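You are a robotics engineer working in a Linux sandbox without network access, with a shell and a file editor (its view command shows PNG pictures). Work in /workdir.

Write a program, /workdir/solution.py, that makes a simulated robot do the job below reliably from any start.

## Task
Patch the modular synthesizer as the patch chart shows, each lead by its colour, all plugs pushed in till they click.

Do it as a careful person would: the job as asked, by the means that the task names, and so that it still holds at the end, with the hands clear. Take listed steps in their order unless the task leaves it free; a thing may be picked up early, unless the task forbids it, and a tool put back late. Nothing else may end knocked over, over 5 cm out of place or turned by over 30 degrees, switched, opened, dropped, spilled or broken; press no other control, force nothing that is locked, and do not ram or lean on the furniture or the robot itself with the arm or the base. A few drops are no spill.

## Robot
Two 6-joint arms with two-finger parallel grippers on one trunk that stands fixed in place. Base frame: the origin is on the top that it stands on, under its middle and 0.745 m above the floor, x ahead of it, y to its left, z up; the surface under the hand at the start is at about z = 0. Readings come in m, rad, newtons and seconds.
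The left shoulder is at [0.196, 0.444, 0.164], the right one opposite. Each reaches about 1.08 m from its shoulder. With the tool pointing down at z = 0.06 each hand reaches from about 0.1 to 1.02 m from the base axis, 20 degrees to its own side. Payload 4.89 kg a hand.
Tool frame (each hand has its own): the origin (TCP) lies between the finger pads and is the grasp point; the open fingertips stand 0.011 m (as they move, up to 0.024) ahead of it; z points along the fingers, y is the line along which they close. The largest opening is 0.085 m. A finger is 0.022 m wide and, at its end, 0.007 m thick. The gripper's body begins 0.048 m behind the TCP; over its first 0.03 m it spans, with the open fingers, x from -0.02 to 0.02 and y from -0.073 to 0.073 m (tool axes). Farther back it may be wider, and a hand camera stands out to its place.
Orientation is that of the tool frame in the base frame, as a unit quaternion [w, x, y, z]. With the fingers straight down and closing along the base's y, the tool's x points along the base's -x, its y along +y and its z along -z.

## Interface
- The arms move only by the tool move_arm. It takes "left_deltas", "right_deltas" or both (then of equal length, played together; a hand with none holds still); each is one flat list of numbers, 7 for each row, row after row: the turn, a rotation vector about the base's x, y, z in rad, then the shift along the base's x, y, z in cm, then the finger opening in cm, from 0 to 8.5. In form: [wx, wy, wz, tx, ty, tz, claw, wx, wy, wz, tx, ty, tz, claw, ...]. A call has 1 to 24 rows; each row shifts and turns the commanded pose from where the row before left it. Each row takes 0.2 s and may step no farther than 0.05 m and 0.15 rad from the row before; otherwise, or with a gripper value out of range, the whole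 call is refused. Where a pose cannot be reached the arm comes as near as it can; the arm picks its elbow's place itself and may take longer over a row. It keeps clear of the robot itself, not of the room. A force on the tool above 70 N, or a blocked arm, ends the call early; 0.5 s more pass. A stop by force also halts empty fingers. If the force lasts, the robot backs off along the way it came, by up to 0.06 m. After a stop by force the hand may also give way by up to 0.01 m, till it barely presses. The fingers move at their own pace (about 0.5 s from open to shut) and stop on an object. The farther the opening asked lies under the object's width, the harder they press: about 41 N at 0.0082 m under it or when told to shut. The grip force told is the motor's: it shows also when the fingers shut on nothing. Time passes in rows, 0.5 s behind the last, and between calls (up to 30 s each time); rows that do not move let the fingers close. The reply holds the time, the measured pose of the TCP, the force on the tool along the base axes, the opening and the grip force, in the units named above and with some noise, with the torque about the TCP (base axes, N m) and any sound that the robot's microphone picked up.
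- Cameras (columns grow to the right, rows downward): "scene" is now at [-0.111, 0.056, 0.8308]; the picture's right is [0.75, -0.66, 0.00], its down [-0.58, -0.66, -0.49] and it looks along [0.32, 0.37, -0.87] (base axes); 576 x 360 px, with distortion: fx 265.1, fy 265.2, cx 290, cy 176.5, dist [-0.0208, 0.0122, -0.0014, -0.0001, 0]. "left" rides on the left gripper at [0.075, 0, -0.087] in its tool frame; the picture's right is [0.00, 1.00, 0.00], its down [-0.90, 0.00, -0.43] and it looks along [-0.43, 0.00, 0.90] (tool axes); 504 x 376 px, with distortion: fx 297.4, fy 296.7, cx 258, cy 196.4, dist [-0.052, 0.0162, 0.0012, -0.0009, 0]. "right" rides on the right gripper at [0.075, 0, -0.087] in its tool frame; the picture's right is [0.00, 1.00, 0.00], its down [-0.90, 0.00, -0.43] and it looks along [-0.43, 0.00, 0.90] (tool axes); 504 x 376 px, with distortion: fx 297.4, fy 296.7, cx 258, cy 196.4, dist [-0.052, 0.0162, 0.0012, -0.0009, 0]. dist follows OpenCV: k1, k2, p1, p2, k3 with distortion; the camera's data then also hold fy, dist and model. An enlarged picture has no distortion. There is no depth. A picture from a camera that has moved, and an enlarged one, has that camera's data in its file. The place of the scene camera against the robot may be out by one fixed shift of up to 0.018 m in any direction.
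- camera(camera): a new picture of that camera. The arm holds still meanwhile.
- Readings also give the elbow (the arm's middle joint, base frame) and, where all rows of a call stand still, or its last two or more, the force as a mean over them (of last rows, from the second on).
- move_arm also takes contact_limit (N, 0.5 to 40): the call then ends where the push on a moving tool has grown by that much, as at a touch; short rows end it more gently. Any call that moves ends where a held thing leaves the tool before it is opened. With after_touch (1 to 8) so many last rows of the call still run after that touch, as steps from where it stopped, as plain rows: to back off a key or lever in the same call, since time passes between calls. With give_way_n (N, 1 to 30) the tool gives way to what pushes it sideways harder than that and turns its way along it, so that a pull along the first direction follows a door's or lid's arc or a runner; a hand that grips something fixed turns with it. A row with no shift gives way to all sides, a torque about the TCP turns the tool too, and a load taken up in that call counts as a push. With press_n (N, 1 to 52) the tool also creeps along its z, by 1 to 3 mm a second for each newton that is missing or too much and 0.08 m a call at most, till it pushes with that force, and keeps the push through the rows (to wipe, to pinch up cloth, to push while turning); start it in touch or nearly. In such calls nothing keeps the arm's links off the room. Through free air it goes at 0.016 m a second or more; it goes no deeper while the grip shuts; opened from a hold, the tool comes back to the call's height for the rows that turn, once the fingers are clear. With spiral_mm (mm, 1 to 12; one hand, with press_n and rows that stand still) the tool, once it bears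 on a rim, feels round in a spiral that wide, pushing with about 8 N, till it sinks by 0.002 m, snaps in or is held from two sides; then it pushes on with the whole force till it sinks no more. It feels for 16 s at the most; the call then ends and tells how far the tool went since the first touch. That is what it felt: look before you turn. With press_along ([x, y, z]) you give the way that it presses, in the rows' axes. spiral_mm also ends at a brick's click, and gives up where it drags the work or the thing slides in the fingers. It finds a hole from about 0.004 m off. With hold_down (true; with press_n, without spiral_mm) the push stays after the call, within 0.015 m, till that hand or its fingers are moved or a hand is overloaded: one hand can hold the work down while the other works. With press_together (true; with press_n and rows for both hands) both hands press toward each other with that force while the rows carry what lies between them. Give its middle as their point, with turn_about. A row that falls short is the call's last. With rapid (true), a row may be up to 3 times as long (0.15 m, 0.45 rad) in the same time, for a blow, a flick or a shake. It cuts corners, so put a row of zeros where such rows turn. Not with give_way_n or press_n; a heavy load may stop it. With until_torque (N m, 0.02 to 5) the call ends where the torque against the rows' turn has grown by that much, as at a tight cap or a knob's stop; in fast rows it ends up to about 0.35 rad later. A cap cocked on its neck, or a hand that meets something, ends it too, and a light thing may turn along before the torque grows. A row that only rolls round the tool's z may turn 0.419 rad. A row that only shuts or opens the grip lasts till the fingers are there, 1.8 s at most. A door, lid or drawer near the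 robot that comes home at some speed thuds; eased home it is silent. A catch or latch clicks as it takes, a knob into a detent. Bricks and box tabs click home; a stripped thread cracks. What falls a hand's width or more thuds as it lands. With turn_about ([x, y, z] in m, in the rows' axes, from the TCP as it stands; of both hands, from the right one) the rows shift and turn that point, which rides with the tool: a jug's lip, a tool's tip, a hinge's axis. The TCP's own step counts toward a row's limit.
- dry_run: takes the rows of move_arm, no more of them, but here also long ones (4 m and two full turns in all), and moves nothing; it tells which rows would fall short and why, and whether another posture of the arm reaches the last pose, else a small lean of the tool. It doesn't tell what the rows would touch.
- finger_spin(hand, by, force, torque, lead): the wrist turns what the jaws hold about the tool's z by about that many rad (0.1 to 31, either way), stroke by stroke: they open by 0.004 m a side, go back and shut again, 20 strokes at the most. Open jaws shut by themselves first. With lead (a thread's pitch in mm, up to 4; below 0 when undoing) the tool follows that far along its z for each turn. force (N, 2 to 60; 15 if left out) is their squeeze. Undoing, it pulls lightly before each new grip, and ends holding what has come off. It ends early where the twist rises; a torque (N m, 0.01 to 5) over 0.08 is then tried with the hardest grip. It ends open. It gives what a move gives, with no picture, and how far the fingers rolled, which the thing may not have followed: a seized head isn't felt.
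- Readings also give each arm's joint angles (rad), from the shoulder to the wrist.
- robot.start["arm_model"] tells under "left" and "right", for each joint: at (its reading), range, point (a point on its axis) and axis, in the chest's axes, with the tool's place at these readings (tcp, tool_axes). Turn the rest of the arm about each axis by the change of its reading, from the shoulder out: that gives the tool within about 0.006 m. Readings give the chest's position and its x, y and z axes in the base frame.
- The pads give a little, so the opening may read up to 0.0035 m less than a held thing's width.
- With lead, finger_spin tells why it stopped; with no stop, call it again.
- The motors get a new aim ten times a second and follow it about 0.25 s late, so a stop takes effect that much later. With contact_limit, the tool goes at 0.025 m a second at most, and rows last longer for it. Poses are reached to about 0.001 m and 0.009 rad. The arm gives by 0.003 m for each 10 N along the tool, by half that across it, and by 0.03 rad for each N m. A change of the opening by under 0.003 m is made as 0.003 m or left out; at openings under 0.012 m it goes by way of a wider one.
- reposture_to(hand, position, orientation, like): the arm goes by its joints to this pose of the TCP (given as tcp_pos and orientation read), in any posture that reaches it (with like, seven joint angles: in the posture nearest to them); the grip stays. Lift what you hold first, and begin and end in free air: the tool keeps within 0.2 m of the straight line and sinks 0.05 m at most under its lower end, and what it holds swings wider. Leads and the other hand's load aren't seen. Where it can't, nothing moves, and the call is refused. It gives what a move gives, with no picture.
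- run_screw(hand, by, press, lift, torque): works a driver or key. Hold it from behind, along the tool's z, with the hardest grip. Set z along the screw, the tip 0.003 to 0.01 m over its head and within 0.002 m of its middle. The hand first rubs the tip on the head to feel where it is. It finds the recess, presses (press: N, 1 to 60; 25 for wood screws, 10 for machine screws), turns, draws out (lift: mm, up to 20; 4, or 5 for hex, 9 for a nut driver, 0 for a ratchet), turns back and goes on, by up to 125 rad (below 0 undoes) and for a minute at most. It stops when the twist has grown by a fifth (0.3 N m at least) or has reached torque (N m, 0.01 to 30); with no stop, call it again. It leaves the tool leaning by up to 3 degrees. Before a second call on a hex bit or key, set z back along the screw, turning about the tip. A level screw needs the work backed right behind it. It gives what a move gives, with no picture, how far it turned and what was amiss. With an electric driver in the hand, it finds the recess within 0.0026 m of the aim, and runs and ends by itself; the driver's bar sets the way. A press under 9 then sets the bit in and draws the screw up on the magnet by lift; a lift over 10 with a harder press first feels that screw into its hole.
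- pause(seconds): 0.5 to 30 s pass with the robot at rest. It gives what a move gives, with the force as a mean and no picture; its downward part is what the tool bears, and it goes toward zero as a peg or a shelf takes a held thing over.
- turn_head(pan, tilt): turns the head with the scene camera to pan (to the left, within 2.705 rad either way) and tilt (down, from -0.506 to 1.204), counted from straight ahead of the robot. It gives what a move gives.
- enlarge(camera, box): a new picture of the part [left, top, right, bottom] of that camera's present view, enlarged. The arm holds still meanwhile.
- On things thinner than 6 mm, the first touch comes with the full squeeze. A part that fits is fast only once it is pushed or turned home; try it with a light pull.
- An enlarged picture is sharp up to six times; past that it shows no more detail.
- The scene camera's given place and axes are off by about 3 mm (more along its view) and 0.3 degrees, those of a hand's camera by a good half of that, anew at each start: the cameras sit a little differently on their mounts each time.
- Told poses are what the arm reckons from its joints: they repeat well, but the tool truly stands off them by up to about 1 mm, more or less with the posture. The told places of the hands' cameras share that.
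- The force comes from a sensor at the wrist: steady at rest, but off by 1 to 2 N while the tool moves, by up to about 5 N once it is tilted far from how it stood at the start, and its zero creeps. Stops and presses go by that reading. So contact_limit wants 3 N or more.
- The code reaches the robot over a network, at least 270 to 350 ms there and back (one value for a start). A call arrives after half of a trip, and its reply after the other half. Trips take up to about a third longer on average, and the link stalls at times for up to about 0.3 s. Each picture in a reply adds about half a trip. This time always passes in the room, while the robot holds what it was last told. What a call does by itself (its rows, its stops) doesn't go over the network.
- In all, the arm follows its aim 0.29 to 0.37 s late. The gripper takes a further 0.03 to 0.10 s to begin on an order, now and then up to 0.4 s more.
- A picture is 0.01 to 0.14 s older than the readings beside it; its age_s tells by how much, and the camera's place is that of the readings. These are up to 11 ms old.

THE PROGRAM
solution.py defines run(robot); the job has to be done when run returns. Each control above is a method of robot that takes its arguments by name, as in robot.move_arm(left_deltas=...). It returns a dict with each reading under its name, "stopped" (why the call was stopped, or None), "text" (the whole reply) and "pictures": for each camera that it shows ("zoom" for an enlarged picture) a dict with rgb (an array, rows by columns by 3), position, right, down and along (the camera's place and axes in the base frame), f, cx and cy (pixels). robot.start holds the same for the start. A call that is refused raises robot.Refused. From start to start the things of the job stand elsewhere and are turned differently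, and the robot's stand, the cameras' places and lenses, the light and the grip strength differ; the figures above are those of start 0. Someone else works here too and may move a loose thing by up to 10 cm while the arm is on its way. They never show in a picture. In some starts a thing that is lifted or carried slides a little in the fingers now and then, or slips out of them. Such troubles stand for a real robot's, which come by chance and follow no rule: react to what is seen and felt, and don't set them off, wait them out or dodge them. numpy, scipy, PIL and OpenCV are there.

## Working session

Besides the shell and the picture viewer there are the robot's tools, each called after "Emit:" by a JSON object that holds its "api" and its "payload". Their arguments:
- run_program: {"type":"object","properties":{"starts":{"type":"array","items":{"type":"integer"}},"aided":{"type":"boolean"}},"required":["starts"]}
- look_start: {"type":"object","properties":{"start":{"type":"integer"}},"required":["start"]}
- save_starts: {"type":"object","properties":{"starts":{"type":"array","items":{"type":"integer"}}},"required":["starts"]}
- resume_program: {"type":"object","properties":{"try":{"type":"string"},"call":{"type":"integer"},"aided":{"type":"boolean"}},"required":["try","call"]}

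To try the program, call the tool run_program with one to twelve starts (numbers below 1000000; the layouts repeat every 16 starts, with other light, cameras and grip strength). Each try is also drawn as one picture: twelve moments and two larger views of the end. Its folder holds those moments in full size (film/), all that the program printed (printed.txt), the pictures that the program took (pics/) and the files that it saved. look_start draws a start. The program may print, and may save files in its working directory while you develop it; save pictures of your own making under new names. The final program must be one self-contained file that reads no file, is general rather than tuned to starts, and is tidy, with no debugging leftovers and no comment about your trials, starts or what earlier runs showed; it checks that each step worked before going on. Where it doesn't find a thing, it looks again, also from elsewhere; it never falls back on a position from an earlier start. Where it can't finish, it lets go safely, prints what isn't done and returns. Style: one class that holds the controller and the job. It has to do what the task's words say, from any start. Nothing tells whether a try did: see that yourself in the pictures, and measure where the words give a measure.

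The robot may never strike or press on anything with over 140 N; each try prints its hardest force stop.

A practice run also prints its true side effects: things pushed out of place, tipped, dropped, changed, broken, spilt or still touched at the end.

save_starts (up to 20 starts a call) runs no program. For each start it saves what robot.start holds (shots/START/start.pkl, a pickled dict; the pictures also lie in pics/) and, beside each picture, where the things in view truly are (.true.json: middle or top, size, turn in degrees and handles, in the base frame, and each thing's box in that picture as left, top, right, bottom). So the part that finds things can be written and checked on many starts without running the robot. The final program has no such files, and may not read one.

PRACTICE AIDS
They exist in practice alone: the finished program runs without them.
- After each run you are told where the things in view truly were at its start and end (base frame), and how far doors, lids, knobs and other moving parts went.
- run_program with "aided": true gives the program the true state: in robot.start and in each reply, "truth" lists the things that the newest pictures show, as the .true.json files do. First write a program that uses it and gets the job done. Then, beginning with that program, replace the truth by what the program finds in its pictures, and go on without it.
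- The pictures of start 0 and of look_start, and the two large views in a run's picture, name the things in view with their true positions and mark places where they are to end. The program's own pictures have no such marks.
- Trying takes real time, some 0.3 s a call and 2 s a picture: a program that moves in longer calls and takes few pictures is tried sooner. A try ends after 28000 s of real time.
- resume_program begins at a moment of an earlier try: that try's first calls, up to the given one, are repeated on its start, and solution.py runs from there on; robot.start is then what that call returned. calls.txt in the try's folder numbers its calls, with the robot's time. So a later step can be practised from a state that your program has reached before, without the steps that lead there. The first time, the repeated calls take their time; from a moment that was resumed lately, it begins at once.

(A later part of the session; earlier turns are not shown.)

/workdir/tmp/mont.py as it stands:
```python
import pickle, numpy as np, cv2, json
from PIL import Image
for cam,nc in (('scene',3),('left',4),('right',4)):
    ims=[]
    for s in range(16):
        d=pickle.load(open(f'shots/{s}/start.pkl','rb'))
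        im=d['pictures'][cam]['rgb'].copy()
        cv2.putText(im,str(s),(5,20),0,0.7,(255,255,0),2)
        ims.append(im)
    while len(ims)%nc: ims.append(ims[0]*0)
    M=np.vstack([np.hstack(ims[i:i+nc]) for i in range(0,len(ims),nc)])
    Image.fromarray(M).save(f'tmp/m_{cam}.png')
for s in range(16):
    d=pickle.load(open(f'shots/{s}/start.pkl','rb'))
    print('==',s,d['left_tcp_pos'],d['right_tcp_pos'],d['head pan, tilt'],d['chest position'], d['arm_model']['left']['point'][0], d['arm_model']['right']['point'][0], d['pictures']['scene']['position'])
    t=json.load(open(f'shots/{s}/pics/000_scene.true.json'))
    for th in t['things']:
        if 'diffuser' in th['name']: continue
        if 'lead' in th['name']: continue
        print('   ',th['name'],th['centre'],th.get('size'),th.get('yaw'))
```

```bash
cd /workdir && sed -n 1,420p solution.py
```

```text
"""Patches a modular synthesizer as its patch chart shows.

The left hand does the work. It picks a plug up from above, the right hand holds
the plug by its pin for a moment, and the left hand takes it again nearly along
its axis, so that it can stand the plug in its jack and push it home.
"""
from contextlib import suppress

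import cv2
import numpy as np
from scipy.ndimage import gaussian_filter, map_coordinates
from scipy.optimize import least_squares
from scipy.spatial.transform import Rotation

X, Y, UP = np.eye(3)
HANDS = ("left", "right")

# Arms: link lengths, and the mirror that turns the left arm into the right one.
UPPER_ARM, FOREARM, SIDESTEP, WRIST, TOOL = 0.425, 0.392, 0.134, 0.1, 0.242
MIRROR = {"left": np.array([1.0, -1.0, 1.0]), "right": np.ones(3)}
FINGERTIP = 0.0245      # ahead of the TCP, with the fingers nearly shut
COLUMN, SHOULDER, ARM, ELBOW, LOWER_ARM, WRIST_1, WRIST_2, FLANGE, GRIPPER = range(9)
# The spheres (x, y, z, radius) round the gripper that the robot keeps off its own body.
BULK = np.array([[0, y, z, 0.042] for y in (-0.05, 0.05) for z in (-0.06, -0.03, 0)]
                + [[0, 0, -0.07, 0.08], [0, 0, -0.12, 0.08], [-0.042, 0, -0.1, 0.08]])
MAST = np.array([[-0.18 * z, 0, z, 0.075] for z in np.arange(0.05, 0.9, 0.05)])
# The right half of the table holds other people's things: boxes (low, high) that the arms stay out of.
KEEP_OUT = np.array([[[0.15, -0.9, -1], [0.8, -0.04, 0.1]], [[0.5, -0.9, -1], [0.8, -0.08, 0.27]]])
BENCH = np.array([[-0.1, -0.1, -1], [0.7, 0.9, 1]])         # where a lead can lie
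UNSEEN = np.array([[0.3, -0.1, -1], [0.8, 0.95, 0.28]])     # kept out of till the chart is found
REST = {"left": np.array([0.42, 0.2, 0.45]), "right": np.array([0.42, -0.2, 0.45])}

# Synthesizer, in its own frame: x toward the knobs, y toward the first module.
PANEL_Z, MODULE = 0.055, 0.0762
CASE = np.array([0.08, 0.166, PANEL_Z])
CHEEK = np.array([[-0.085, 0.153, -1], [0.085, 0.166, 0.06]])     # one at each end of the case
JACKS = np.array([[x, (1.5 - module) * MODULE + y, PANEL_Z] for module in range(4)
                  for x, y in ((-0.003, MODULE / 4), (-0.025, -MODULE / 4), (-0.049, MODULE / 4))])
KNOBS = np.array([[0.038, (3.5 - k) * MODULE / 2, PANEL_Z] for k in range(8)])
MARKS = np.vstack([JACKS, KNOBS])
RING, HOLE, DIAL = 0.0055, 0.0023, 0.013        # radii: of a jack, of its hole, of the line printed round a knob

# Patch chart: half its footprint and its height. Its face leans away from the robot and
# bears a drawing of the panel, with a legend of the leads' colours below that.
CHART = np.array([0.097, 0.21, 0.265])
CHART_LEAN, DRAWING_SCALE, DRAWING_MIDDLE = np.radians(60), 1.113, np.array([-0.002, 0, 0.164])
LEGEND = np.array([[-0.0904 - 0.02 * row, 0.1617, 0] for row in range(4)])

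# Plugs are placed by the middle of the barrel's front face and the way the pin points.
PIN, PIN_RADIUS, BARREL, BARREL_RADIUS, PLUG_BODY = 0.014, 0.00175, 0.024, 0.006, 0.036
BARREL_RIMS = np.array([[0, 0.0049], [0.001, 0.0059], [0.023, 0.0059], [0.024, 0.0049]])    # (behind the front, radius)
SLEEVE_RIMS = np.array([[0.024, 0.0042], [0.036, 0.0027]])
COLOURS = {"red": (1, 14), "yellow": (51, 15), "green": (128, 28), "blue": (222, 18)}   # hue and tolerance, degrees
SHADOW = 0.0006         # a plug seems so much higher while the right hand's fingers shade its front
PICK = 0.013            # the place behind its front at which a plug is picked up
APPROACH = 0.07         # the last stretch toward it is straight
# Grips: the angle between tool and plug, the place behind the plug's front, the fingers' overlap.
HALFWAY_GRIP = np.radians(62), 0.016, 0.005
PLUG_GRIP = np.radians(25), 0.019, 0.008
SLEEVE_GRIP = np.radians(25), 0.034, 0.006      # bears on the barrel's back
PROUD = 0.0015                                  # a plug that stands out more is pushed again
OPEN, NARROW = 0.024, 0.017                     # the fingers' openings round a plug
# A cord runs straight on to TAIL behind a plug's front. The two such points of a lead may be SLACK apart.
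TAIL, SLACK = 0.066, 0.175
CORD_RADIUS, STRIDE = 0.002, 0.008      # a cord is traced in such strides
OVER_CORDS = 0.115      # the pin of a plug this high over the panel clears the cords' arches


class Trouble(Exception):
    """A step did not work."""


class NoWay(Trouble):
    """An arm cannot get to a pose; it has not moved."""


def unit(v):
    return v / np.linalg.norm(v, axis=-1, keepdims=True)


def dot(a, b):
    return (a * b).sum(-1)


def turn(rotation_vector):
    return Rotation.from_rotvec(rotation_vector).as_matrix()


def heading(azimuth, elevation=0.0):
    """The unit vector with this azimuth and elevation."""
    azimuth, elevation = np.broadcast_arrays(azimuth, elevation)
    flat = np.cos(elevation)
    return np.stack([np.cos(azimuth) * flat, np.sin(azimuth) * flat, np.sin(elevation)], -1)


def frame(z, x):
    """The rotation with this z axis whose x axis lies nearest to x."""
    z = unit(np.asarray(z, float))
    x = unit(x - z * dot(x, z)[..., None])
    return np.stack([x, np.cross(z, x), z + 0 * x], -1)


def grid(*ranges):
    """Every combination of the given values, as one flat array for each range."""
    return [g.ravel() for g in np.meshgrid(*ranges, indexing="ij")]


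def box_distance(points, low, high):
    d = np.maximum(low - points, points - high)
    return np.linalg.norm(np.maximum(d, 0), axis=-1) + np.minimum(d.max(-1), 0)


def sphere_gap(centres_a, radii_a, centres_b, radii_b):
    """The least gap between two sets of spheres."""
    square = (dot(centres_a, centres_a)[..., :, None] + dot(centres_b, centres_b)[..., None, :]
              - 2 * centres_a @ np.swapaxes(centres_b, -1, -2))
    return (np.sqrt(np.maximum(square, 0)) - radii_a[:, None] - radii_b).min((-1, -2))


def placed(points, place):
    """Points of a thing that stands at place (x, y, yaw), in the base frame."""
    return points @ turn(place[2] * UP).T + [place[0], place[1], 0]


def local(points, place):
    """Points of the base frame as a thing at place (x, y, yaw) has them."""
    return (points - [place[0], place[1], 0]) @ turn(place[2] * UP)


def hold_for(angle, place, overlap):
    """A plug's front and axis in the tool frame, gripped at this angle and place with this overlap."""
    axis = heading(0, np.pi / 2 - angle)
    return np.multiply.outer(FINGERTIP - overlap, UP) + np.asarray(place)[..., None] * axis, axis


def gripping(front, axis, side, hold):
    """The tool pose that has a plug, held so, at this pose, with the hand toward this side of it."""
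    rotation = frame(axis, side) @ np.swapaxes(frame(hold[1], np.cross(Y, hold[1])), -1, -2)
    return front - dot(rotation, hold[0][..., None, :]), rotation


def sample(image, pixels, outside=np.nan):
    return map_coordinates(image, [pixels[..., 1], pixels[..., 0]], order=1, cval=outside)


class Patcher:
    """The controller of both arms, and the job."""

    def __init__(self, robot):
        self.robot = robot
        self.state = dict(robot.start)
        self.random = np.random.default_rng(0)
        chest = np.array(self.state["chest position"])
        model = self.state["arm_model"]
        self.shoulder = {h: chest + model[h]["point"][0] for h in HANDS}
        self.limits = {h: np.delete(model[h]["range"], 2, 0).T for h in HANDS}
        self.claw = {h: min(0.085, self.state[h + "_finger_gap"]) for h in HANDS}
        lens = self.state["pictures"]["left"]
        position, rotation = self.pose("left")
        self.lens = lens
        self.eye = rotation.T @ (lens["position"] - position)
        self.eye_axes = rotation.T @ np.column_stack([lens["right"], lens["down"], lens["along"]])
        self.eye_error = np.zeros(6)
        self.white = np.ones(3)
        self.synth = None
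        self.chart = None
        self.leads = []
        self.seated = {}        # jack: colour
        self.silent = set()     # the jacks whose plugs have not been heard to click
        self.refusals = np.zeros(len(JACKS))    # how often each jack has given no click
        self.pushes = np.zeros(len(JACKS))      # how often each jack's plug has been pushed again
        self.hold = None        # front and axis of the plug in the left hand, in the tool frame
        self.tether = None      # the point that the cord of that plug is tied to
        self.end = 1            # the end of the synthesizer at which the present lead lies: 1 or -1 along its y
        self.clutter = np.zeros((0, 3))     # points of the table on which other leads lie
        self.balked = False     # whether the last try to pick a plug up has failed
        self.tried = np.zeros((0, 3))       # points at which the fingers have gone for a lead
        self.clicks = 0         # heard so far
        self.setbacks = 0       # with the present lead; the more, the more the choices are varied

    # ------------------------------------------------------------------ kinematics

    def pose(self, hand):
        w, x, y, z = self.state[hand + "_orientation"]
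        return np.array(self.state[hand + "_tcp_pos"]), Rotation.from_quat([x, y, z, w]).as_matrix()

    def joints(self, hand):
        return np.delete(self.state[hand + "_joint angles"], 2)

    def inverse(self, hand, position, rotation):
        """Joint angles for tool poses, elbow up; NaN where out of reach."""
        mirror = MIRROR[hand]
        x, z = rotation[..., 0] * mirror, rotation[..., 2] * mirror
        wrist = (position - self.shoulder[hand]) * mirror - TOOL * z
        with np.errstate(invalid="ignore", divide="ignore"):
            swing = (np.arctan2(wrist[..., 1], wrist[..., 0])
                     - np.arcsin(SIDESTEP / np.hypot(wrist[..., 0], wrist[..., 1])))
            ahead = heading(swing)
            side = np.cross(UP, ahead)
            link = unit(np.cross(z, side))
            far, high = dot(wrist - WRIST * link, ahead), (wrist - WRIST * link)[..., 2]
            bend = np.arccos((far ** 2 + high ** 2 - UPPER_ARM ** 2 - FOREARM ** 2) / (2 * UPPER_ARM * FOREARM))
            lift = np.arctan2(far, high) - np.arctan2(FOREARM * np.sin(bend), UPPER_ARM + FOREARM * np.cos(bend))
            pitch = lift + bend + np.arctan2(link[..., 2], dot(link, ahead))
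            pitch = (pitch + 1.35) % (2 * np.pi) - 1.35
            yaw = np.arccos(np.clip(dot(z, side), -1, 1))
            roll = np.arctan2(dot(x, np.cross(link, z)), -dot(x, link))
        return np.stack([swing, lift, bend, pitch, yaw, roll], -1)

    def forward(self, hand, joints):
        """Tool poses for joint angles, and the arm as capsules (ends, radius, number of spheres)."""
        swing, lift, bend, pitch, yaw, roll = np.moveaxis(joints, -1, 0)
        ahead = heading(swing)
        side = np.cross(UP, ahead)
        upper, lower = heading(swing, np.pi / 2 - lift), heading(swing, np.pi / 2 - lift - bend)
        link = heading(swing, pitch - lift - bend)
        z = np.cos(yaw)[..., None] * side + np.sin(yaw)[..., None] * np.cross(side, link)
        x = np.sin(roll)[..., None] * np.cross(link, z) - np.cos(roll)[..., None] * link
        side, upper, lower, link, z, x = (v * MIRROR[hand] for v in (side, upper, lower, link, z, x))
        root = self.shoulder[hand] + 0 * side
        elbow = root + UPPER_ARM * upper
        knuckle = elbow + FOREARM * lower
        wrist = knuckle + SIDESTEP * side + WRIST * link
        capsules = [(root - 0.14 * UP, root + 0.01 * UP, 0.07, 3),
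                    (root + 0.04 * side, root + 0.158 * side, 0.06, 3),
                    (root + 0.138 * side + 0.07 * upper, elbow + 0.138 * side, 0.05, 7),
                    (elbow + 0.027 * side, elbow + 0.147 * side, 0.058, 3),
                    (elbow + 0.007 * side, knuckle + 0.007 * side, 0.04, 9),
                    (knuckle - 0.015 * side, knuckle + 0.127 * side, 0.04, 4),
                    (wrist - 0.112 * link, wrist, 0.04, 4),
                    (wrist - 0.02 * z, wrist + 0.11 * z, 0.04, 5)]
        return wrist + TOOL * z, frame(z, x), capsules

    @staticmethod
    def gripper_spheres(opening):
        """The gripper as spheres (x, y, z, radius) in its tool frame."""
        half = opening / 2
        spheres = [(0, 0, -0.125, 0.04), (0.08, 0, -0.096, 0.021), (0.055, 0, -0.113, 0.012)]
        for s in (-1, 1):
            spheres += [(0, s * 0.018, -0.068, 0.02), (0, s * 0.025, -0.088, 0.02),
                        (-0.042, s * 0.008, -0.09, 0.016), (-0.042, s * 0.008, -0.108, 0.016)]
            for t in (-1, 1):
                spheres += [(t * 0.0105, s * (half + y), FINGERTIP, 0) for y in (0, 0.007)]
                spheres += [(t * 0.007, s * (half + 0.0035), z, 0.004) for z in (0.019, 0.012, 0.005, -0.003)]
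                spheres += [(t * 0.005, s * (half + 0.007), -0.016, 0.009),
                            (t * 0.005, s * (half + 0.023), -0.026, 0.009),
                            (t * 0.008, s * (0.7 * half + 0.009), -0.037, 0.011),
                            (t * 0.008, s * (0.6 * half + 0.036), -0.043, 0.011),
                            (t * 0.008, s * (0.35 * half + 0.048), -0.063, 0.012)]
        return np.array(spheres)

    def body(self, hand, joints, opening=None):
        """Arm and gripper, as it is or empty with this opening, as spheres: their centres, radii and parts."""
        position, rotation, capsules = self.forward(hand, joints)
        gripper = self.gripper_spheres(max(self.claw[hand], 0.012) if opening is None else opening)
        if hand == "left" and opening is None and self.hold is not None:
            gripper = np.vstack([gripper, np.r_[self.hold[0] + (PIN - 0.003) * self.hold[1], 0.004]])
        centres = np.stack([a + (b - a) * t for a, b, _, n in capsules for t in np.linspace(0, 1, n)], -2)
        centres = np.concatenate([centres, position[..., None, :] + gripper[:, :3] @ np.swapaxes(rotation, -1, -2)], -2)
        counts = [c[3] for c in capsules]
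        radii = np.r_[np.repeat([c[2] for c in capsules], counts), gripper[:, 3]]
        return centres, radii, np.repeat(np.arange(9), counts + [len(gripper)])

    def chart_distance(self, points):
        if self.chart is None:
            return box_distance(points, *UNSEEN)
        p = local(points, self.chart)
        return np.maximum(box_distance(p, -CHART, CHART), (p + CHART[0] * X) @ heading(np.pi, np.pi / 2 - CHART_LEAN))

    def jack_distance(self, points, height):
        """How far points are from the seated plugs, taken to be this high."""
        feet = placed(JACKS[list(self.seated)], self.synth)
        offsets = points[..., None, :] - feet
        offsets[..., 2] = np.maximum(offsets[..., 2] - height, 0)
        return np.linalg.norm(offsets, axis=-1).min(-1, initial=1) - BARREL_RADIUS

    def obstacle_distance(self, points):
        """How far points are from the table and all that stands on it."""
        distances = [points[..., 2], self.chart_distance(points)] + [box_distance(points, *box) for box in KEEP_OUT]
        if self.synth is not None:
            p = local(points, self.synth)
            knobs = np.hypot(p[..., 0] - KNOBS[0, 0], p[..., 1] % (MODULE / 2) - MODULE / 4) - 0.008
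            distances += [box_distance(p, -CASE, CASE), box_distance(np.abs(p), *CHEEK),
                          self.jack_distance(points, PLUG_BODY - BARREL_RADIUS),
                          np.maximum(knobs, box_distance(p, -CASE, CASE + [0, 0, 0.013]))]
        return np.min(distances, 0)

    def bulk(self, hand, joints):
        position, rotation, _ = self.forward(hand, joints)
        return position[..., None, :] + BULK[:, :3] @ np.swapaxes(rotation, -1, -2), BULK[:, 3]

    def leeway(self, hand, joints, opening=None, partner=None):
        """What is left, in metres, of the room that postures need; below zero they will not do.

        With postures of the other arm given as partner, the two grippers are meant to meet.
        """
        centres, radii, part = self.body(hand, joints, opening)
        other = HANDS[hand == "left"]
        posture = self.joints(other) if partner is None else partner
        others, other_radii, other_part = self.body(other, posture)

        def own(which):
            return centres[..., which, :], radii[which]

        def foreign(which):
            return others[..., which, :], other_radii[which]

        moving, thick = own(part > SHOULDER)
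        clearance = np.select([thick > 0.03, thick > 0], [0.015, 0.002], 0.001)
        low, high = self.limits[hand]
        margins = [(self.obstacle_distance(moving) - thick - clearance).min(-1),
                   sphere_gap(moving, thick, MAST[:, :3], MAST[:, 3]),
                   sphere_gap(*own(part <= ARM), *own(part >= WRIST_1)) - 0.033,
                   sphere_gap(*own(part <= ARM), *self.bulk(hand, joints)),
                   sphere_gap(*own(part == LOWER_ARM), *own(part >= FLANGE)) - 0.015,
                   sphere_gap(*own(part < GRIPPER), others, other_radii) - 0.035,
                   sphere_gap(*own(part < FLANGE), *self.bulk(other, posture)),
                   sphere_gap(*foreign(other_part < FLANGE), *self.bulk(hand, joints)),
                   0.3 * (np.minimum(joints - low, high - joints).min(-1) - 0.03),
                   0.3 * (np.sin(joints[..., 4]) - 0.25),
                   0.3 * (joints[..., 2] - 0.35)]
        if partner is None:
            margins.append(sphere_gap(*own(part == GRIPPER), others, other_radii) - 0.02)
        return np.nan_to_num(np.min(margins, 0), nan=-1.0)

    # ------------------------------------------------------------------ motion

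    def call(self, name, **arguments):
        try:
            reply = getattr(self.robot, name)(**arguments)
        except self.robot.Refused as refusal:
            raise Trouble(f"{name} was refused: {refusal}") from refusal
        if isinstance(reply, dict):
            self.state.update(reply)
            self.clicks += any(line.startswith("heard") and "snap" in line for line in reply["text"].splitlines())
        return reply

    def rows(self, hand, positions, rotations):
        """The rows that lead from where the tool is through these poses."""
        position, rotation = self.pose(hand)
        shifts = np.diff([position, *positions], axis=0)
        chain = Rotation.from_matrix([rotation, *rotations])
        turns = (chain[1:] * chain[:-1].inv()).as_rotvec()
        return np.column_stack([turns, 100 * shifts, np.full(len(shifts), 100 * self.claw[hand])])

    def allowed(self, hand, path):
        """Whether the robot itself would follow a path in joint space."""
        picks = np.unique(np.linspace(0, len(path) - 1, 25).round().astype(int))[1:]
        rows = self.rows(hand, *self.forward(hand, path[picks])[:2])
        return "every row is in reach" in self.call("dry_run", **{hand + "_deltas": rows.ravel().tolist()})

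    def follow(self, hand, positions, rotations, **options):
        """Plays one row for each pose; returns the last reply, early where a call is stopped."""
        rows = self.rows(hand, positions, rotations)
        for first in range(0, len(rows), 24):
            reply = self.call("move_arm", **{hand + "_deltas": rows[first:first + 24].ravel().tolist()}, **options)
            if reply["stopped"]:
                break
        return reply

    def line(self, hand, position, rotation=None, step=0.03, **options):
        """Moves the tool straight to a pose."""
        start, facing = self.pose(hand)
        swing = np.zeros(3) if rotation is None else Rotation.from_matrix(rotation @ facing.T).as_rotvec()
        count = int(max(np.linalg.norm(position - start) / step, np.linalg.norm(swing) / 0.12)) + 1
        share = np.arange(1, count + 1)[:, None] / count
        return self.follow(hand, start + share * (position - start), turn(share * swing) @ facing, **options)

    def reach(self, hand, position, rotation=None, **options):
        """Moves the tool straight to a pose at which it has to arrive."""
        reply = self.line(hand, position, rotation, **options)
        if reply["stopped"] or np.linalg.norm(self.pose(hand)[0] - position) > 0.004:
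            raise Trouble(f"the {hand} hand was held up")

    def shift(self, hand, by, **options):
        return self.line(hand, self.pose(hand)[0] + by, **options)

    def advance(self, hand, by, **options):
        """Shifts the tool by this much, or by as much of it as there is room for."""
        position, rotation = self.pose(hand)
        positions = position + np.outer(np.linspace(0, 1, 16), by)
        room = self.leeway(hand, self.inverse(hand, positions, np.array([rotation] * len(positions))))
        free = np.logical_and.accumulate(room >= min(room[0], 0.003))
        return self.line(hand, positions[free.sum() - 1], **options)

    def grip(self, hand, opening):
        """Sets the fingers and returns the gap that they reach."""
        self.claw[hand] = opening
        return self.shift(hand, np.zeros(3))[hand + "_finger_gap"]

    @staticmethod
    def joint_path(corners, step):
        legs = [np.linspace(a, b, int(np.abs(b - a).max() / step) + 2)[1:] for a, b in zip(corners, corners[1:])]
        return np.vstack([corners[0], *legs])

    def routes(self, hand, start, goal):
        """Lists of postures to pass between two others, the plainest first."""
        positions, rotations, _ = self.forward(hand, np.array([start, goal]))
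        share = np.linspace(0, 1, 22)[1:-1, None]
        swing = Rotation.from_matrix(rotations[1] @ rotations[0].T).as_rotvec()
        way = positions[1] - positions[0]
        straight = self.inverse(hand, positions[0] + share * way, turn(share * swing) @ rotations[0])
        if np.abs(np.diff([start, *straight, goal], axis=0)).max() < 0.3:
            yield straight
        yield []
        for rise in (0.05, 0.1, 0.2):
            raised = self.inverse(hand, positions + rise * UP, rotations)
            yield from (raised[:1], raised[1:], raised)
        share = np.linspace(0, 1, 10)[1:-1, None]
        rotations = self.forward(hand, start + share * (goal - start))[1]
        for k in range(40):
            bulge = np.sin(np.pi * share) * self.random.normal(0, 0.003 * k, 3)
            route = self.inverse(hand, positions[0] + share * way + bulge, rotations)
            if np.abs(np.diff([start, *route, goal], axis=0)).max() < 0.9:
                yield route
        for k in range(300):
            yield [start + (goal - start) * t + self.random.normal(0, 0.1 + 0.003 * k, 6) * [1, 0.6, 0.6, 1, 1, 0.5]
                   for t in ([0.5], [0.3, 0.7])[k % 2]]

    def stretch(self, positions, rotations):
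```

Emit:
{"api": "run_program", "payload": {"starts": [100,101,102,103,104,105,106,107]}}

```text
start 100: the program ran to its end; ended at 1006 s after 573 calls; force stops 0; side effects: none; picture: runs/040_start100/film.png
truly, at the start (base frame, m): red synthesizer lead middle [0.22, 0.56, 0.003]; red jack plug middle [0.238, 0.655, 0.006], turned 155.0 degrees; red jack plug middle [0.285, 0.633, 0.006], turned -25.0 degrees; yellow synthesizer lead middle [0.36, 0.607, 0.003]; yellow jack plug middle [0.341, 0.702, 0.006], turned 176.0 degrees; yellow jack plug middle [0.393, 0.698, 0.006], turned 176.0 degrees; blue synthesizer lead middle [0.215, 0.173, 0.003]; blue jack plug middle [0.228, 0.077, 0.006], turned -156.0 degrees; blue jack plug middle [0.275, 0.098, 0.006], turned -156.0 degrees; green synthesizer lead middle [0.398, 0.101, 0.003]; green jack plug middle [0.407, 0.005, 0.006], turned 20.0 degrees; green jack plug middle [0.456, 0.023, 0.006], turned -158.0 degrees; longest diffuser block middle [0.315, -0.175, 0.048], turned -90.0 degrees; medium diffuser block middle [0.39, -0.25, 0.026], turned -90.0 degrees
truly, at the end (base frame, m): red synthesizer lead middle [0.261, 0.467, 0.086]; red jack plug middle [0.298, 0.43, 0.066], turned -161.0 degrees; red jack plug middle [0.303, 0.506, 0.066], turned 154.0 degrees; yellow synthesizer lead middle [0.24, 0.426, 0.094]; yellow jack plug middle [0.279, 0.469, 0.066], turned 143.0 degrees; yellow jack plug middle [0.293, 0.354, 0.066], turned 117.0 degrees; blue synthesizer lead middle [0.322, 0.34, 0.112]; blue jack plug middle [0.288, 0.278, 0.066], turned -28.0 degrees; blue jack plug middle [0.274, 0.393, 0.066], turned -139.0 degrees; green synthesizer lead middle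 [0.299, 0.292, 0.093]; green jack plug middle [0.269, 0.318, 0.066], turned -1.0 degrees; green jack plug middle [0.264, 0.242, 0.066], turned -64.0 degrees; longest diffuser block middle [0.315, -0.175, 0.048], turned -90.0 degrees; medium diffuser block middle [0.39, -0.25, 0.026], turned -90.0 degrees; long diffuser block middle [0.39, -0.325, 0.037], turned -90.0 degrees; medium diffuser block middle [0.315, -0.25, 0.026], turned -90.0 degrees
Setback: the lead has slipped from the fingers.
The synthesizer is patched.

start 101: the program ran to its end; ended at 961 s after 541 calls; force stops 0; side effects: none; picture: runs/040_start101/film.png
truly, at the start (base frame, m): red synthesizer lead middle [0.193, 0.69, 0.003]; red jack plug middle [0.166, 0.783, 0.006], turned -178.0 degrees; red jack plug middle [0.218, 0.784, 0.006], turned 1.0 degrees; yellow synthesizer lead middle [0.354, 0.594, 0.002]; yellow jack plug middle [0.345, 0.665, 0.006], turned 177.0 degrees; yellow jack plug middle [0.396, 0.662, 0.006], turned 180.0 degrees; blue synthesizer lead middle [0.079, 0.118, 0.003]; blue jack plug middle [0.112, 0.027, 0.006], turned -143.0 degrees; blue jack plug middle [0.155, 0.057, 0.006], turned -144.0 degrees; green synthesizer lead middle [0.419, 0.14, 0.003]; green jack plug middle [0.423, 0.043, 0.006], turned 17.0 degrees; green jack plug middle [0.472, 0.058, 0.006], turned -162.0 degrees; longest diffuser block middle [0.315, -0.125, 0.048], turned -90.0 degrees; medium diffuser block middle [0.39, -0.2, 0.026], turned -90.0 degrees; long diffuser block middle [0.24, -0.125, 0.037], turned -90.0 degrees; medium diffuser block middle [0.315, -0.2, 0.026], turned -90.0 degrees
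truly, at the end (base frame, m): red synthesizer lead middle [0.254, 0.509, 0.082]; red jack plug middle [0.292, 0.476, 0.066], turned -3.0 degrees; yellow synthesizer lead middle [0.27, 0.486, 0.104]; yellow jack plug middle [0.267, 0.512, 0.066], turned -138.0 degrees; yellow jack plug middle [0.298, 0.4, 0.066], turned 121.0 degrees; blue synthesizer lead middle [0.302, 0.399, 0.085]; blue jack plug middle [0.273, 0.436, 0.066], turned 15.0 degrees; blue jack plug middle [0.305, 0.324, 0.066], turned -6.0 degrees; green synthesizer lead middle [0.288, 0.311, 0.102]; green jack plug middle [0.286, 0.285, 0.066], turned -42.0 degrees; green jack plug middle [0.28, 0.36, 0.066], turned 125.0 degrees; long diffuser block middle [0.39, -0.275, 0.037], turned -90.0 degrees; longest diffuser block middle [0.315, -0.125, 0.048], turned -90.0 degrees; medium diffuser block middle [0.39, -0.2, 0.026], turned -90.0 degrees; medium diffuser block middle [0.315, -0.2, 0.026], turned -90.0 degrees; medium diffuser block middle [0.315, -0.275, 0.026], turned -90.0 degrees
The synthesizer is patched.

start 102: the program ran to its end; ended at 986 s after 560 calls; force stops 0; side effects: none; picture: runs/040_start102/film.png
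truly, at the start (base frame, m): red synthesizer lead middle [0.091, 0.71, 0.003]; red jack plug middle [0.112, 0.804, 0.006], turned 153.0 degrees; red jack plug middle [0.158, 0.78, 0.006], turned -28.0 degrees; yellow synthesizer lead middle [0.346, 0.701, 0.003]; yellow jack plug middle [0.315, 0.793, 0.006], turned -177.0 degrees; yellow jack plug middle [0.367, 0.796, 0.006], turned -176.0 degrees; blue synthesizer lead middle [0.1, 0.186, 0.003]; green synthesizer lead middle [0.343, 0.194, 0.003]; green jack plug middle [0.277, 0.123, 0.006], turned -28.0 degrees; green jack plug middle [0.324, 0.1, 0.006], turned 154.0 degrees; longest diffuser block middle [0.315, -0.075, 0.048], turned -90.0 degrees; patch chart middle [0.512, 0.398, 0.133], turned -88.0 degrees; long diffuser block middle [0.24, -0.075, 0.037], turned -90.0 degrees; medium diffuser block middle [0.39, -0.15, 0.026], turned -90.0 degrees; medium diffuser block middle [0.315, -0.15, 0.026], turned -90.0 degrees; modular synthesizer middle [0.265, 0.47, 0.034], turned -75.0 degrees
truly, at the end (base frame, m): red synthesizer lead middle [0.207, 0.542, 0.078]; yellow synthesizer lead middle [0.21, 0.487, 0.096]; yellow jack plug middle [0.215, 0.555, 0.066], turned -126.0 degrees; yellow jack plug middle [0.266, 0.451, 0.066], turned 58.0 degrees; blue synthesizer lead middle [0.222, 0.422, 0.089]; blue jack plug middle [0.235, 0.482, 0.066], turned -8.0 degrees; blue jack plug middle [0.285, 0.377, 0.066], turned 3.0 degrees; green synthesizer lead middle [0.238, 0.411, 0.109]; green jack plug middle [0.254, 0.408, 0.066], turned -89.0 degrees; green jack plug middle [0.273, 0.335, 0.066], turned -31.0 degrees; long diffuser block middle [0.39, -0.225, 0.037], turned -90.0 degrees; patch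 chart middle [0.512, 0.398, 0.133], turned -88.0 degrees; medium diffuser block middle [0.39, -0.15, 0.026], turned -90.0 degrees; longest diffuser block middle [0.315, -0.075, 0.048], turned -90.0 degrees; medium diffuser block middle [0.315, -0.225, 0.026], turned -90.0 degrees; medium diffuser block middle [0.315, -0.15, 0.026], turned -90.0 degrees
The synthesizer is patched.

start 103: the program ran to its end; ended at 927 s after 539 calls; force stops 0; side effects: none; picture: runs/040_start103/film.png
truly, at the start (base frame, m): red synthesizer lead middle [0.203, 0.661, 0.003]; red jack plug middle [0.196, 0.758, 0.006], turned 169.0 degrees; red jack plug middle [0.247, 0.748, 0.006], turned -12.0 degrees; yellow synthesizer lead middle [0.351, 0.592, 0.002]; yellow jack plug middle [0.313, 0.67, 0.006], turned -165.0 degrees; yellow jack plug middle [0.363, 0.684, 0.006], turned -164.0 degrees; blue synthesizer lead middle [0.239, 0.103, 0.003]; blue jack plug middle [0.159, 0.048, 0.006], turned 141.0 degrees; blue jack plug middle [0.199, 0.015, 0.006], turned 141.0 degrees; green synthesizer lead middle [0.333, 0.229, 0.002]; green jack plug middle [0.285, 0.175, 0.006], turned -24.0 degrees; green jack plug middle [0.332, 0.154, 0.006], turned 156.0 degrees; longest diffuser block middle [0.315, -0.125, 0.048], turned -90.0 degrees; patch chart middle [0.532, 0.547, 0.133], turned -80.0 degrees; medium diffuser block middle [0.39, -0.2, 0.026], turned -90.0 degrees; long diffuser block middle [0.24, -0.125, 0.037], turned -90.0 degrees
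truly, at the end (base frame, m): red synthesizer lead middle [0.249, 0.479, 0.084]; red jack plug middle [0.28, 0.532, 0.066], turned 172.0 degrees; red jack plug middle [0.284, 0.456, 0.066], turned -35.0 degrees; yellow synthesizer lead middle [0.226, 0.445, 0.114]; yellow jack plug middle [0.26, 0.493, 0.066], turned -139.0 degrees; yellow jack plug middle [0.287, 0.38, 0.066], turned 103.0 degrees; blue synthesizer lead middle [0.306, 0.368, 0.087]; blue jack plug middle [0.263, 0.417, 0.066], turned 2.0 degrees; blue jack plug middle [0.291, 0.304, 0.066], turned -22.0 degrees; green synthesizer lead middle [0.295, 0.323, 0.093]; green jack plug middle [0.267, 0.341, 0.066], turned 13.0 degrees; green jack plug middle [0.27, 0.265, 0.066], turned -44.0 degrees; long diffuser block middle [0.39, -0.275, 0.037], turned -90.0 degrees; longest diffuser block middle [0.315, -0.125, 0.048], turned -90.0 degrees; medium diffuser block middle [0.39, -0.2, 0.026], turned -90.0 degrees; medium diffuser block middle [0.315, -0.2, 0.026], turned -90.0 degrees
The synthesizer is patched.

start 104: the program ran to its end; ended at 1144 s after 654 calls; force stops 0; side effects: none; picture: runs/040_start104/film.png
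truly, at the start (base frame, m): red synthesizer lead middle [0.243, 0.586, 0.003]; red jack plug middle [0.232, 0.645, 0.006], turned -168.0 degrees; red jack plug middle [0.283, 0.656, 0.006], turned 11.0 degrees; yellow synthesizer lead middle [0.423, 0.669, 0.003]; yellow jack plug middle [0.392, 0.749, 0.006], turned -157.0 degrees; yellow jack plug middle [0.44, 0.769, 0.006], turned 23.0 degrees; blue synthesizer lead middle [0.079, 0.182, 0.003]; blue jack plug middle [0.071, 0.085, 0.006], turned -168.0 degrees; blue jack plug middle [0.122, 0.095, 0.006], turned -169.0 degrees; green synthesizer lead middle [0.395, 0.248, 0.003]; green jack plug middle [0.383, 0.191, 0.006], turned 151.0 degrees; green jack plug middle [0.429, 0.166, 0.006], turned 151.0 degrees; longest diffuser block middle [0.315, -0.125, 0.048], turned -90.0 degrees; medium diffuser block middle [0.39, -0.2, 0.026], turned -90.0 degrees; long diffuser block middle [0.24, -0.125, 0.037], turned -90.0 degrees; medium diffuser block middle [0.315, -0.2, 0.026], turned -90.0 degrees
truly, at the end (base frame, m): red synthesizer lead middle [0.274, 0.527, 0.109]; red jack plug middle [0.313, 0.564, 0.066], turned 167.0 degrees; red jack plug middle [0.312, 0.488, 0.066], turned 156.0 degrees; yellow synthesizer lead middle [0.306, 0.463, 0.105]; yellow jack plug middle [0.311, 0.412, 0.066], turned 166.0 degrees; yellow jack plug middle [0.29, 0.526, 0.066], turned -135.0 degrees; blue synthesizer lead middle [0.332, 0.397, 0.105]; blue jack plug middle [0.311, 0.336, 0.066], turned -13.0 degrees; blue jack plug middle [0.29, 0.45, 0.066], turned -159.0 degrees; green synthesizer lead middle [0.315, 0.343, 0.112]; green jack plug middle [0.289, 0.374, 0.066], turned -151.0 degrees; green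 jack plug middle [0.288, 0.298, 0.066], turned 138.0 degrees; long diffuser block middle [0.39, -0.275, 0.037], turned -90.0 degrees; longest diffuser block middle [0.315, -0.125, 0.048], turned -90.0 degrees; medium diffuser block middle [0.39, -0.2, 0.026], turned -90.0 degrees; medium diffuser block middle [0.315, -0.2, 0.026], turned -90.0 degrees
Setback: the synthesizer is no longer where it was.
Setback: the fingers do not get round the green plug.
The synthesizer is patched.

start 105: the program ran to its end; ended at 1067 s after 573 calls; force stops 0; side effects: none; picture: runs/040_start105/film.png
truly, at the start (base frame, m): red synthesizer lead middle [0.203, 0.621, 0.003]; red jack plug middle [0.153, 0.704, 0.006], turned -164.0 degrees; red jack plug middle [0.204, 0.718, 0.006], turned 15.0 degrees; yellow synthesizer lead middle [0.424, 0.596, 0.003]; yellow jack plug middle [0.409, 0.652, 0.006], turned 41.0 degrees; yellow jack plug middle [0.451, 0.684, 0.006], turned 38.0 degrees; green synthesizer lead middle [0.259, 0.184, 0.003]; green jack plug middle [0.27, 0.088, 0.006], turned 172.0 degrees; longest diffuser block middle [0.315, -0.125, 0.048], turned -90.0 degrees; patch chart middle [0.544, 0.386, 0.133], turned -90.0 degrees; long diffuser block middle [0.24, -0.125, 0.037], turned -90.0 degrees; medium diffuser block middle [0.39, -0.2, 0.026], turned -90.0 degrees; medium diffuser block middle [0.315, -0.2, 0.026], turned -90.0 degrees; long diffuser block middle [0.24, -0.2, 0.037], turned -90.0 degrees; long diffuser block middle [0.39, -0.275, 0.037], turned -90.0 degrees; modular synthesizer middle [0.305, 0.407, 0.034], turned -93.0 degrees
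truly, at the end (base frame, m): red synthesizer lead middle [0.275, 0.498, 0.082]; red jack plug middle [0.305, 0.464, 0.066], turned 25.0 degrees; yellow synthesizer lead middle [0.25, 0.437, 0.096]; yellow jack plug middle [0.285, 0.503, 0.066], turned -124.0 degrees; yellow jack plug middle [0.301, 0.388, 0.066], turned -6.0 degrees; blue synthesizer lead middle [0.32, 0.375, 0.087]; blue jack plug middle [0.281, 0.427, 0.066], turned 15.0 degrees; blue jack plug middle [0.297, 0.312, 0.066], turned -18.0 degrees; green synthesizer lead middle [0.315, 0.322, 0.097]; green jack plug middle [0.277, 0.351, 0.066], turned -1.0 degrees; green jack plug middle [0.273, 0.275, 0.066], turned -55.0 degrees; long diffuser block middle [0.39, -0.275, 0.037], turned -90.0 degrees; longest diffuser block middle [0.315, -0.125, 0.048], turned -90.0 degrees; medium diffuser block middle [0.39, -0.2, 0.026], turned -90.0 degrees; patch chart middle [0.544, 0.386, 0.133], turned -90.0 degrees; medium diffuser block middle [0.315, -0.2, 0.026], turned -90.0 degrees
The synthesizer is patched.

start 106: the program ran to its end; ended at 1097 s after 601 calls; force stops 0; side effects: none; picture: runs/040_start106/film.png
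truly, at the start (base frame, m): red synthesizer lead middle [0.133, 0.723, 0.003]; yellow synthesizer lead middle [0.282, 0.667, 0.002]; yellow jack plug middle [0.257, 0.75, 0.006], turned 167.0 degrees; yellow jack plug middle [0.307, 0.738, 0.006], turned -13.0 degrees; blue synthesizer lead middle [0.063, 0.184, 0.003]; longest diffuser block middle [0.265, -0.075, 0.048], turned -90.0 degrees; patch chart middle [0.481, 0.549, 0.133], turned -86.0 degrees; medium diffuser block middle [0.34, -0.15, 0.026], turned -90.0 degrees; modular synthesizer middle [0.266, 0.486, 0.034], turned -90.0 degrees; medium diffuser block middle [0.265, -0.15, 0.026], turned -90.0 degrees; long diffuser block middle [0.34, -0.225, 0.037], turned -90.0 degrees; long diffuser block middle [0.19, -0.075, 0.037], turned -90.0 degrees; long diffuser block middle [0.19, -0.15, 0.037], turned -90.0 degrees; medium diffuser block middle [0.265, -0.225, 0.026], turned -90.0 degrees
truly, at the end (base frame, m): red synthesizer lead middle [0.219, 0.571, 0.085]; yellow synthesizer lead middle [0.209, 0.517, 0.095]; yellow jack plug middle [0.262, 0.467, 0.066], turned -167.0 degrees; yellow jack plug middle [0.24, 0.581, 0.066], turned -118.0 degrees; blue synthesizer lead middle [0.214, 0.445, 0.113]; blue jack plug middle [0.24, 0.505, 0.066], turned 4.0 degrees; blue jack plug middle [0.262, 0.391, 0.066], turned 5.0 degrees; green synthesizer lead middle [0.208, 0.43, 0.106]; green jack plug middle [0.24, 0.353, 0.066], turned -51.0 degrees; green jack plug middle [0.24, 0.429, 0.066], turned 43.0 degrees; long diffuser block middle [0.34, -0.225, 0.037], turned -90.0 degrees; leaflet middle [0.539, -0.38, 0.133], turned -90.0 degrees; medium diffuser block middle [0.34, -0.15, 0.026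], turned -90.0 degrees; longest diffuser block middle [0.265, -0.075, 0.048], turned -90.0 degrees
Setback: the left arm did not arrive (stopped in row 13 (left hand): the held thing left the tool; the commanded pose is now the measured one).
The synthesizer is patched.

start 107: the program ran to its end; ended at 1035 s after 572 calls; force stops 0; side effects: none; picture: runs/040_start107/film.png
truly, at the start (base frame, m): red synthesizer lead middle [0.221, 0.601, 0.002]; yellow synthesizer lead middle [0.415, 0.681, 0.003]; yellow jack plug middle [0.401, 0.777, 0.006], turned 173.0 degrees; yellow jack plug middle [0.453, 0.77, 0.006], turned 174.0 degrees; blue synthesizer lead middle [0.255, 0.121, 0.003]; blue jack plug middle [0.178, 0.062, 0.006], turned 144.0 degrees; blue jack plug middle [0.219, 0.031, 0.006], turned 143.0 degrees; green synthesizer lead middle [0.365, 0.158, 0.003]; green jack plug middle [0.317, 0.073, 0.006], turned -15.0 degrees; green jack plug middle [0.367, 0.061, 0.006], turned 167.0 degrees; patch chart middle [0.521, 0.384, 0.133], turned -78.0 degrees; modular synthesizer middle [0.265, 0.416, 0.034], turned -96.0 degrees; longest diffuser block middle [0.315, -0.125, 0.048], turned -90.0 degrees; medium diffuser block middle [0.39, -0.2, 0.026], turned -90.0 degrees; long diffuser block middle [0.24, -0.125, 0.037], turned -90.0 degrees; medium diffuser block middle [0.315, -0.2, 0.026], turned -90.0 degrees
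truly, at the end (base frame, m): red synthesizer lead middle [0.259, 0.491, 0.11]; red jack plug middle [0.267, 0.473, 0.066], turned -158.0 degrees; yellow synthesizer lead middle [0.221, 0.447, 0.096]; yellow jack plug middle [0.25, 0.513, 0.066], turned -146.0 degrees; yellow jack plug middle [0.259, 0.397, 0.066], turned -13.0 degrees; blue synthesizer lead middle [0.212, 0.387, 0.083]; blue jack plug middle [0.25, 0.322, 0.066], turned -13.0 degrees; blue jack plug middle [0.241, 0.438, 0.066], turned -174.0 degrees; green synthesizer lead middle [0.246, 0.331, 0.099]; green jack plug middle [0.224, 0.287, 0.066], turned -54.0 degrees; green jack plug middle [0.233, 0.362, 0.066], turned 29.0 degrees; long diffuser block middle [0.39, -0.275, 0.037], turned -90.0 degrees; patch chart middle [0.521, 0.384, 0.133], turned -78.0 degrees; longest diffuser block middle [0.315, -0.125, 0.048], turned -90.0 degrees; medium diffuser block middle [0.39, -0.2, 0.026], turned -90.0 degrees; medium diffuser block middle [0.315, -0.2, 0.026], turned -90.0 degrees
The synthesizer is patched.
```

```bash
cd /workdir && ls runs | tail -10 && ls runs/040_start102 runs/040_start102/film && md5sum solution.py && for s in 100 101 102 103 104 105 106 107; do echo "== $s"; cat runs/040_start$s/printed.txt; done
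```

```text
037_start99
039_start86
040_start100
040_start101
040_start102
040_start103
040_start104
040_start105
040_start106
040_start107
runs/040_start102:
calls.txt
film
film.png
pics
printed.txt
solution.py

runs/040_start102/film:
00_0s.png
01_35s.png
02_74s.png
03_115s.png
04_162s.png
05_232s.png
06_329s.png
07_457s.png
08_630s.png
09_743s.png
10_870s.png
11_986s.png
fd1514a169c92d00460c458026710bf5  solution.py
== 100
Setback: the lead has slipped from the fingers.
The synthesizer is patched.
== 101
The synthesizer is patched.
== 102
The synthesizer is patched.
== 103
The synthesizer is patched.
== 104
Setback: the synthesizer is no longer where it was.
Setback: the fingers do not get round the green plug.
The synthesizer is patched.
== 105
The synthesizer is patched.
== 106
Setback: the left arm did not arrive (stopped in row 13 (left hand): the held thing left the tool; the commanded pose is now the measured one).
The synthesizer is patched.
== 107
The synthesizer is patched.
```

View /workdir/runs/040_start102/film.png

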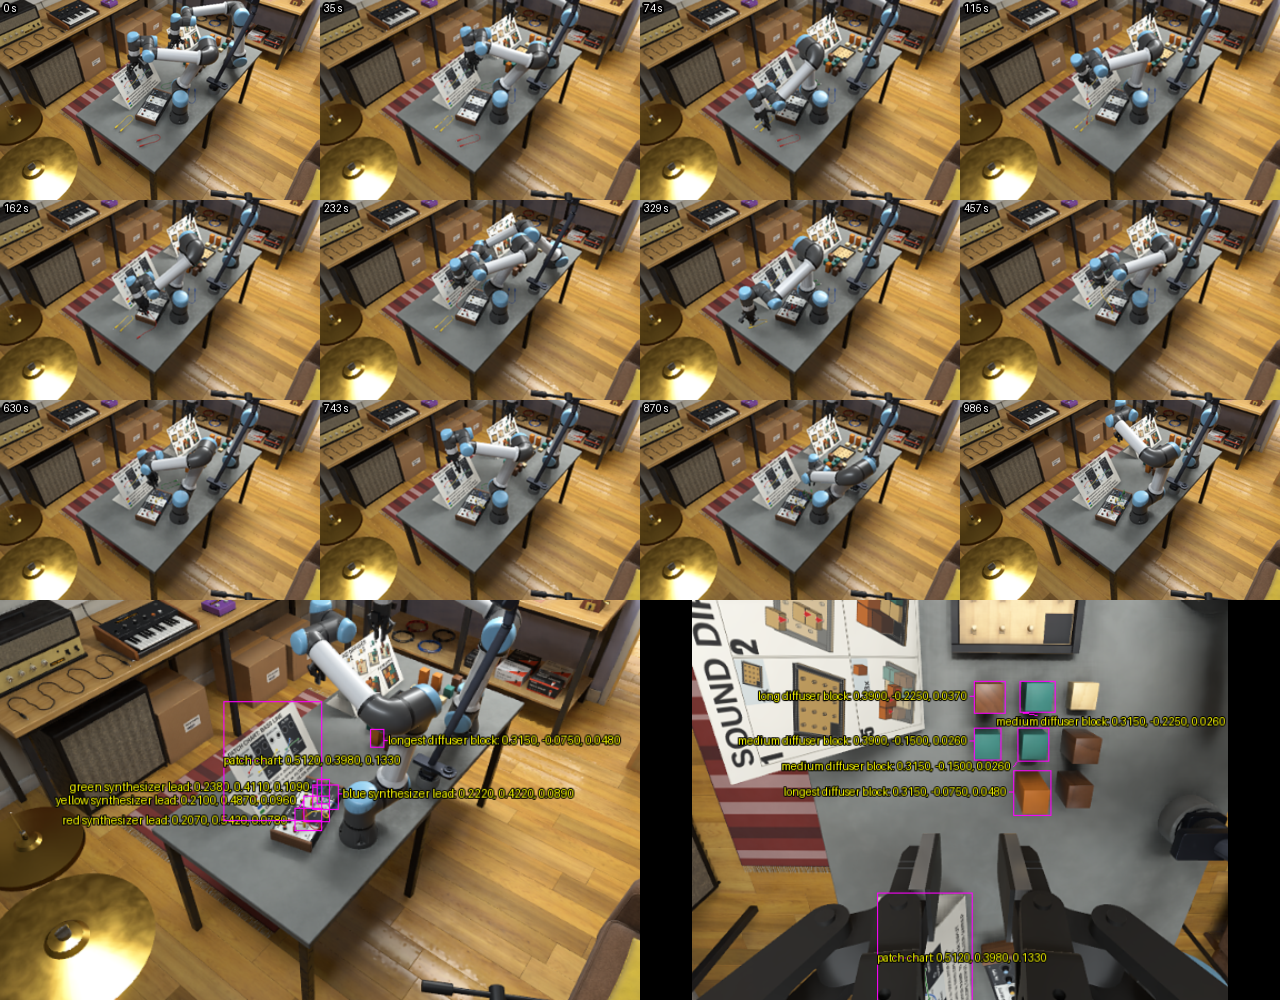

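```bash
cd /workdir && for s in 100 101 102 103 104 105 106 107; do echo "== $s"; ls runs/040_start$s/pics/*.png | tail -8 | xargs -n1 basename | tr '\n' ' '; echo; tail -5 runs/040_start$s/calls.txt | cut -c1-160; done; cat mont.py
```

```text
== 100
606_zoom.png 607_zoom.png 610_zoom.png 613_zoom.png 616_zoom.png 619_zoom.png 622_zoom.png 626_zoom.png 
569 999.5 s enlarge
570 1001.6 s move_arm
571 1003.3 s move_arm
572 1003.7 s dry_run
573 1005.8 s move_arm
== 101
567_zoom.png 571_zoom.png 580_zoom.png 581_zoom.png 584_zoom.png 587_zoom.png 590_zoom.png 593_zoom.png 
537 954.5 s enlarge
538 956.2 s move_arm
539 958.0 s move_arm
540 958.3 s dry_run
541 961.0 s move_arm
== 102
592_zoom.png 593_zoom.png 596_zoom.png 599_zoom.png 602_zoom.png 606_zoom.png 609_zoom.png 612_zoom.png 
556 978.9 s enlarge
557 980.7 s move_arm
558 982.8 s move_arm
559 983.1 s dry_run
560 985.8 s move_arm
== 103
569_zoom.png 572_zoom.png 575_zoom.png 578_zoom.png 581_zoom.png 584_zoom.png 588_zoom.png 591_zoom.png 
535 919.9 s enlarge
536 922.0 s move_arm
537 924.0 s move_arm
538 924.3 s dry_run
539 926.8 s move_arm
== 104
683_zoom.png 686_zoom.png 695_zoom.png 696_zoom.png 699_zoom.png 702_zoom.png 706_zoom.png 709_zoom.png 
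650 1136.9 s enlarge
651 1138.7 s move_arm
652 1140.7 s move_arm
653 1141.0 s dry_run
654 1143.6 s move_arm
== 105
604_zoom.png 607_zoom.png 610_zoom.png 614_zoom.png 617_zoom.png 620_zoom.png 623_zoom.png 626_zoom.png 
569 1059.5 s enlarge
570 1061.6 s move_arm
571 1063.5 s move_arm
572 1063.8 s dry_run
573 1066.5 s move_arm
== 106
626_zoom.png 629_zoom.png 641_zoom.png 642_zoom.png 645_zoom.png 648_zoom.png 651_zoom.png 654_zoom.png 
597 1089.4 s enlarge
598 1091.2 s move_arm
599 1093.3 s move_arm
600 1093.7 s dry_run
601 1096.4 s move_arm
== 107
605_zoom.png 606_zoom.png 609_zoom.png 612_zoom.png 615_zoom.png 618_zoom.png 621_zoom.png 624_zoom.png 
568 1027.9 s enlarge
569 1030.1 s move_arm
570 1032.2 s move_arm
571 1032.6 s dry_run
572 1035.0 s move_arm
import sys, numpy as np, cv2, glob, os
# usage: mont.py out ncol scale files...
out,nc,sc=sys.argv[1],int(sys.argv[2]),float(sys.argv[3])
ims=[]
for f in sys.argv[4:]:
    im=cv2.imread(f); h,w=im.shape[:2]; k=min(504/w,376/h)*sc
    im=cv2.resize(im,None,fx=k,fy=k,interpolation=cv2.INTER_AREA if k<1 else cv2.INTER_CUBIC)
    c=np.zeros((int(376*sc)+1,int(504*sc)+1,3),np.uint8); c[:im.shape[0],:im.shape[1]]=im
    cv2.putText(c,os.path.basename(f)[:-4],(3,14),0,0.45,(0,0,0),3);cv2.putText(c,os.path.basename(f)[:-4],(3,14),0,0.45,(0,255,255),1); ims.append(c)
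while len(ims)%nc: ims.append(ims[0]*0)
cv2.imwrite(out,np.vstack([np.hstack(ims[i:i+nc]) for i in range(0,len(ims),nc)]))
```

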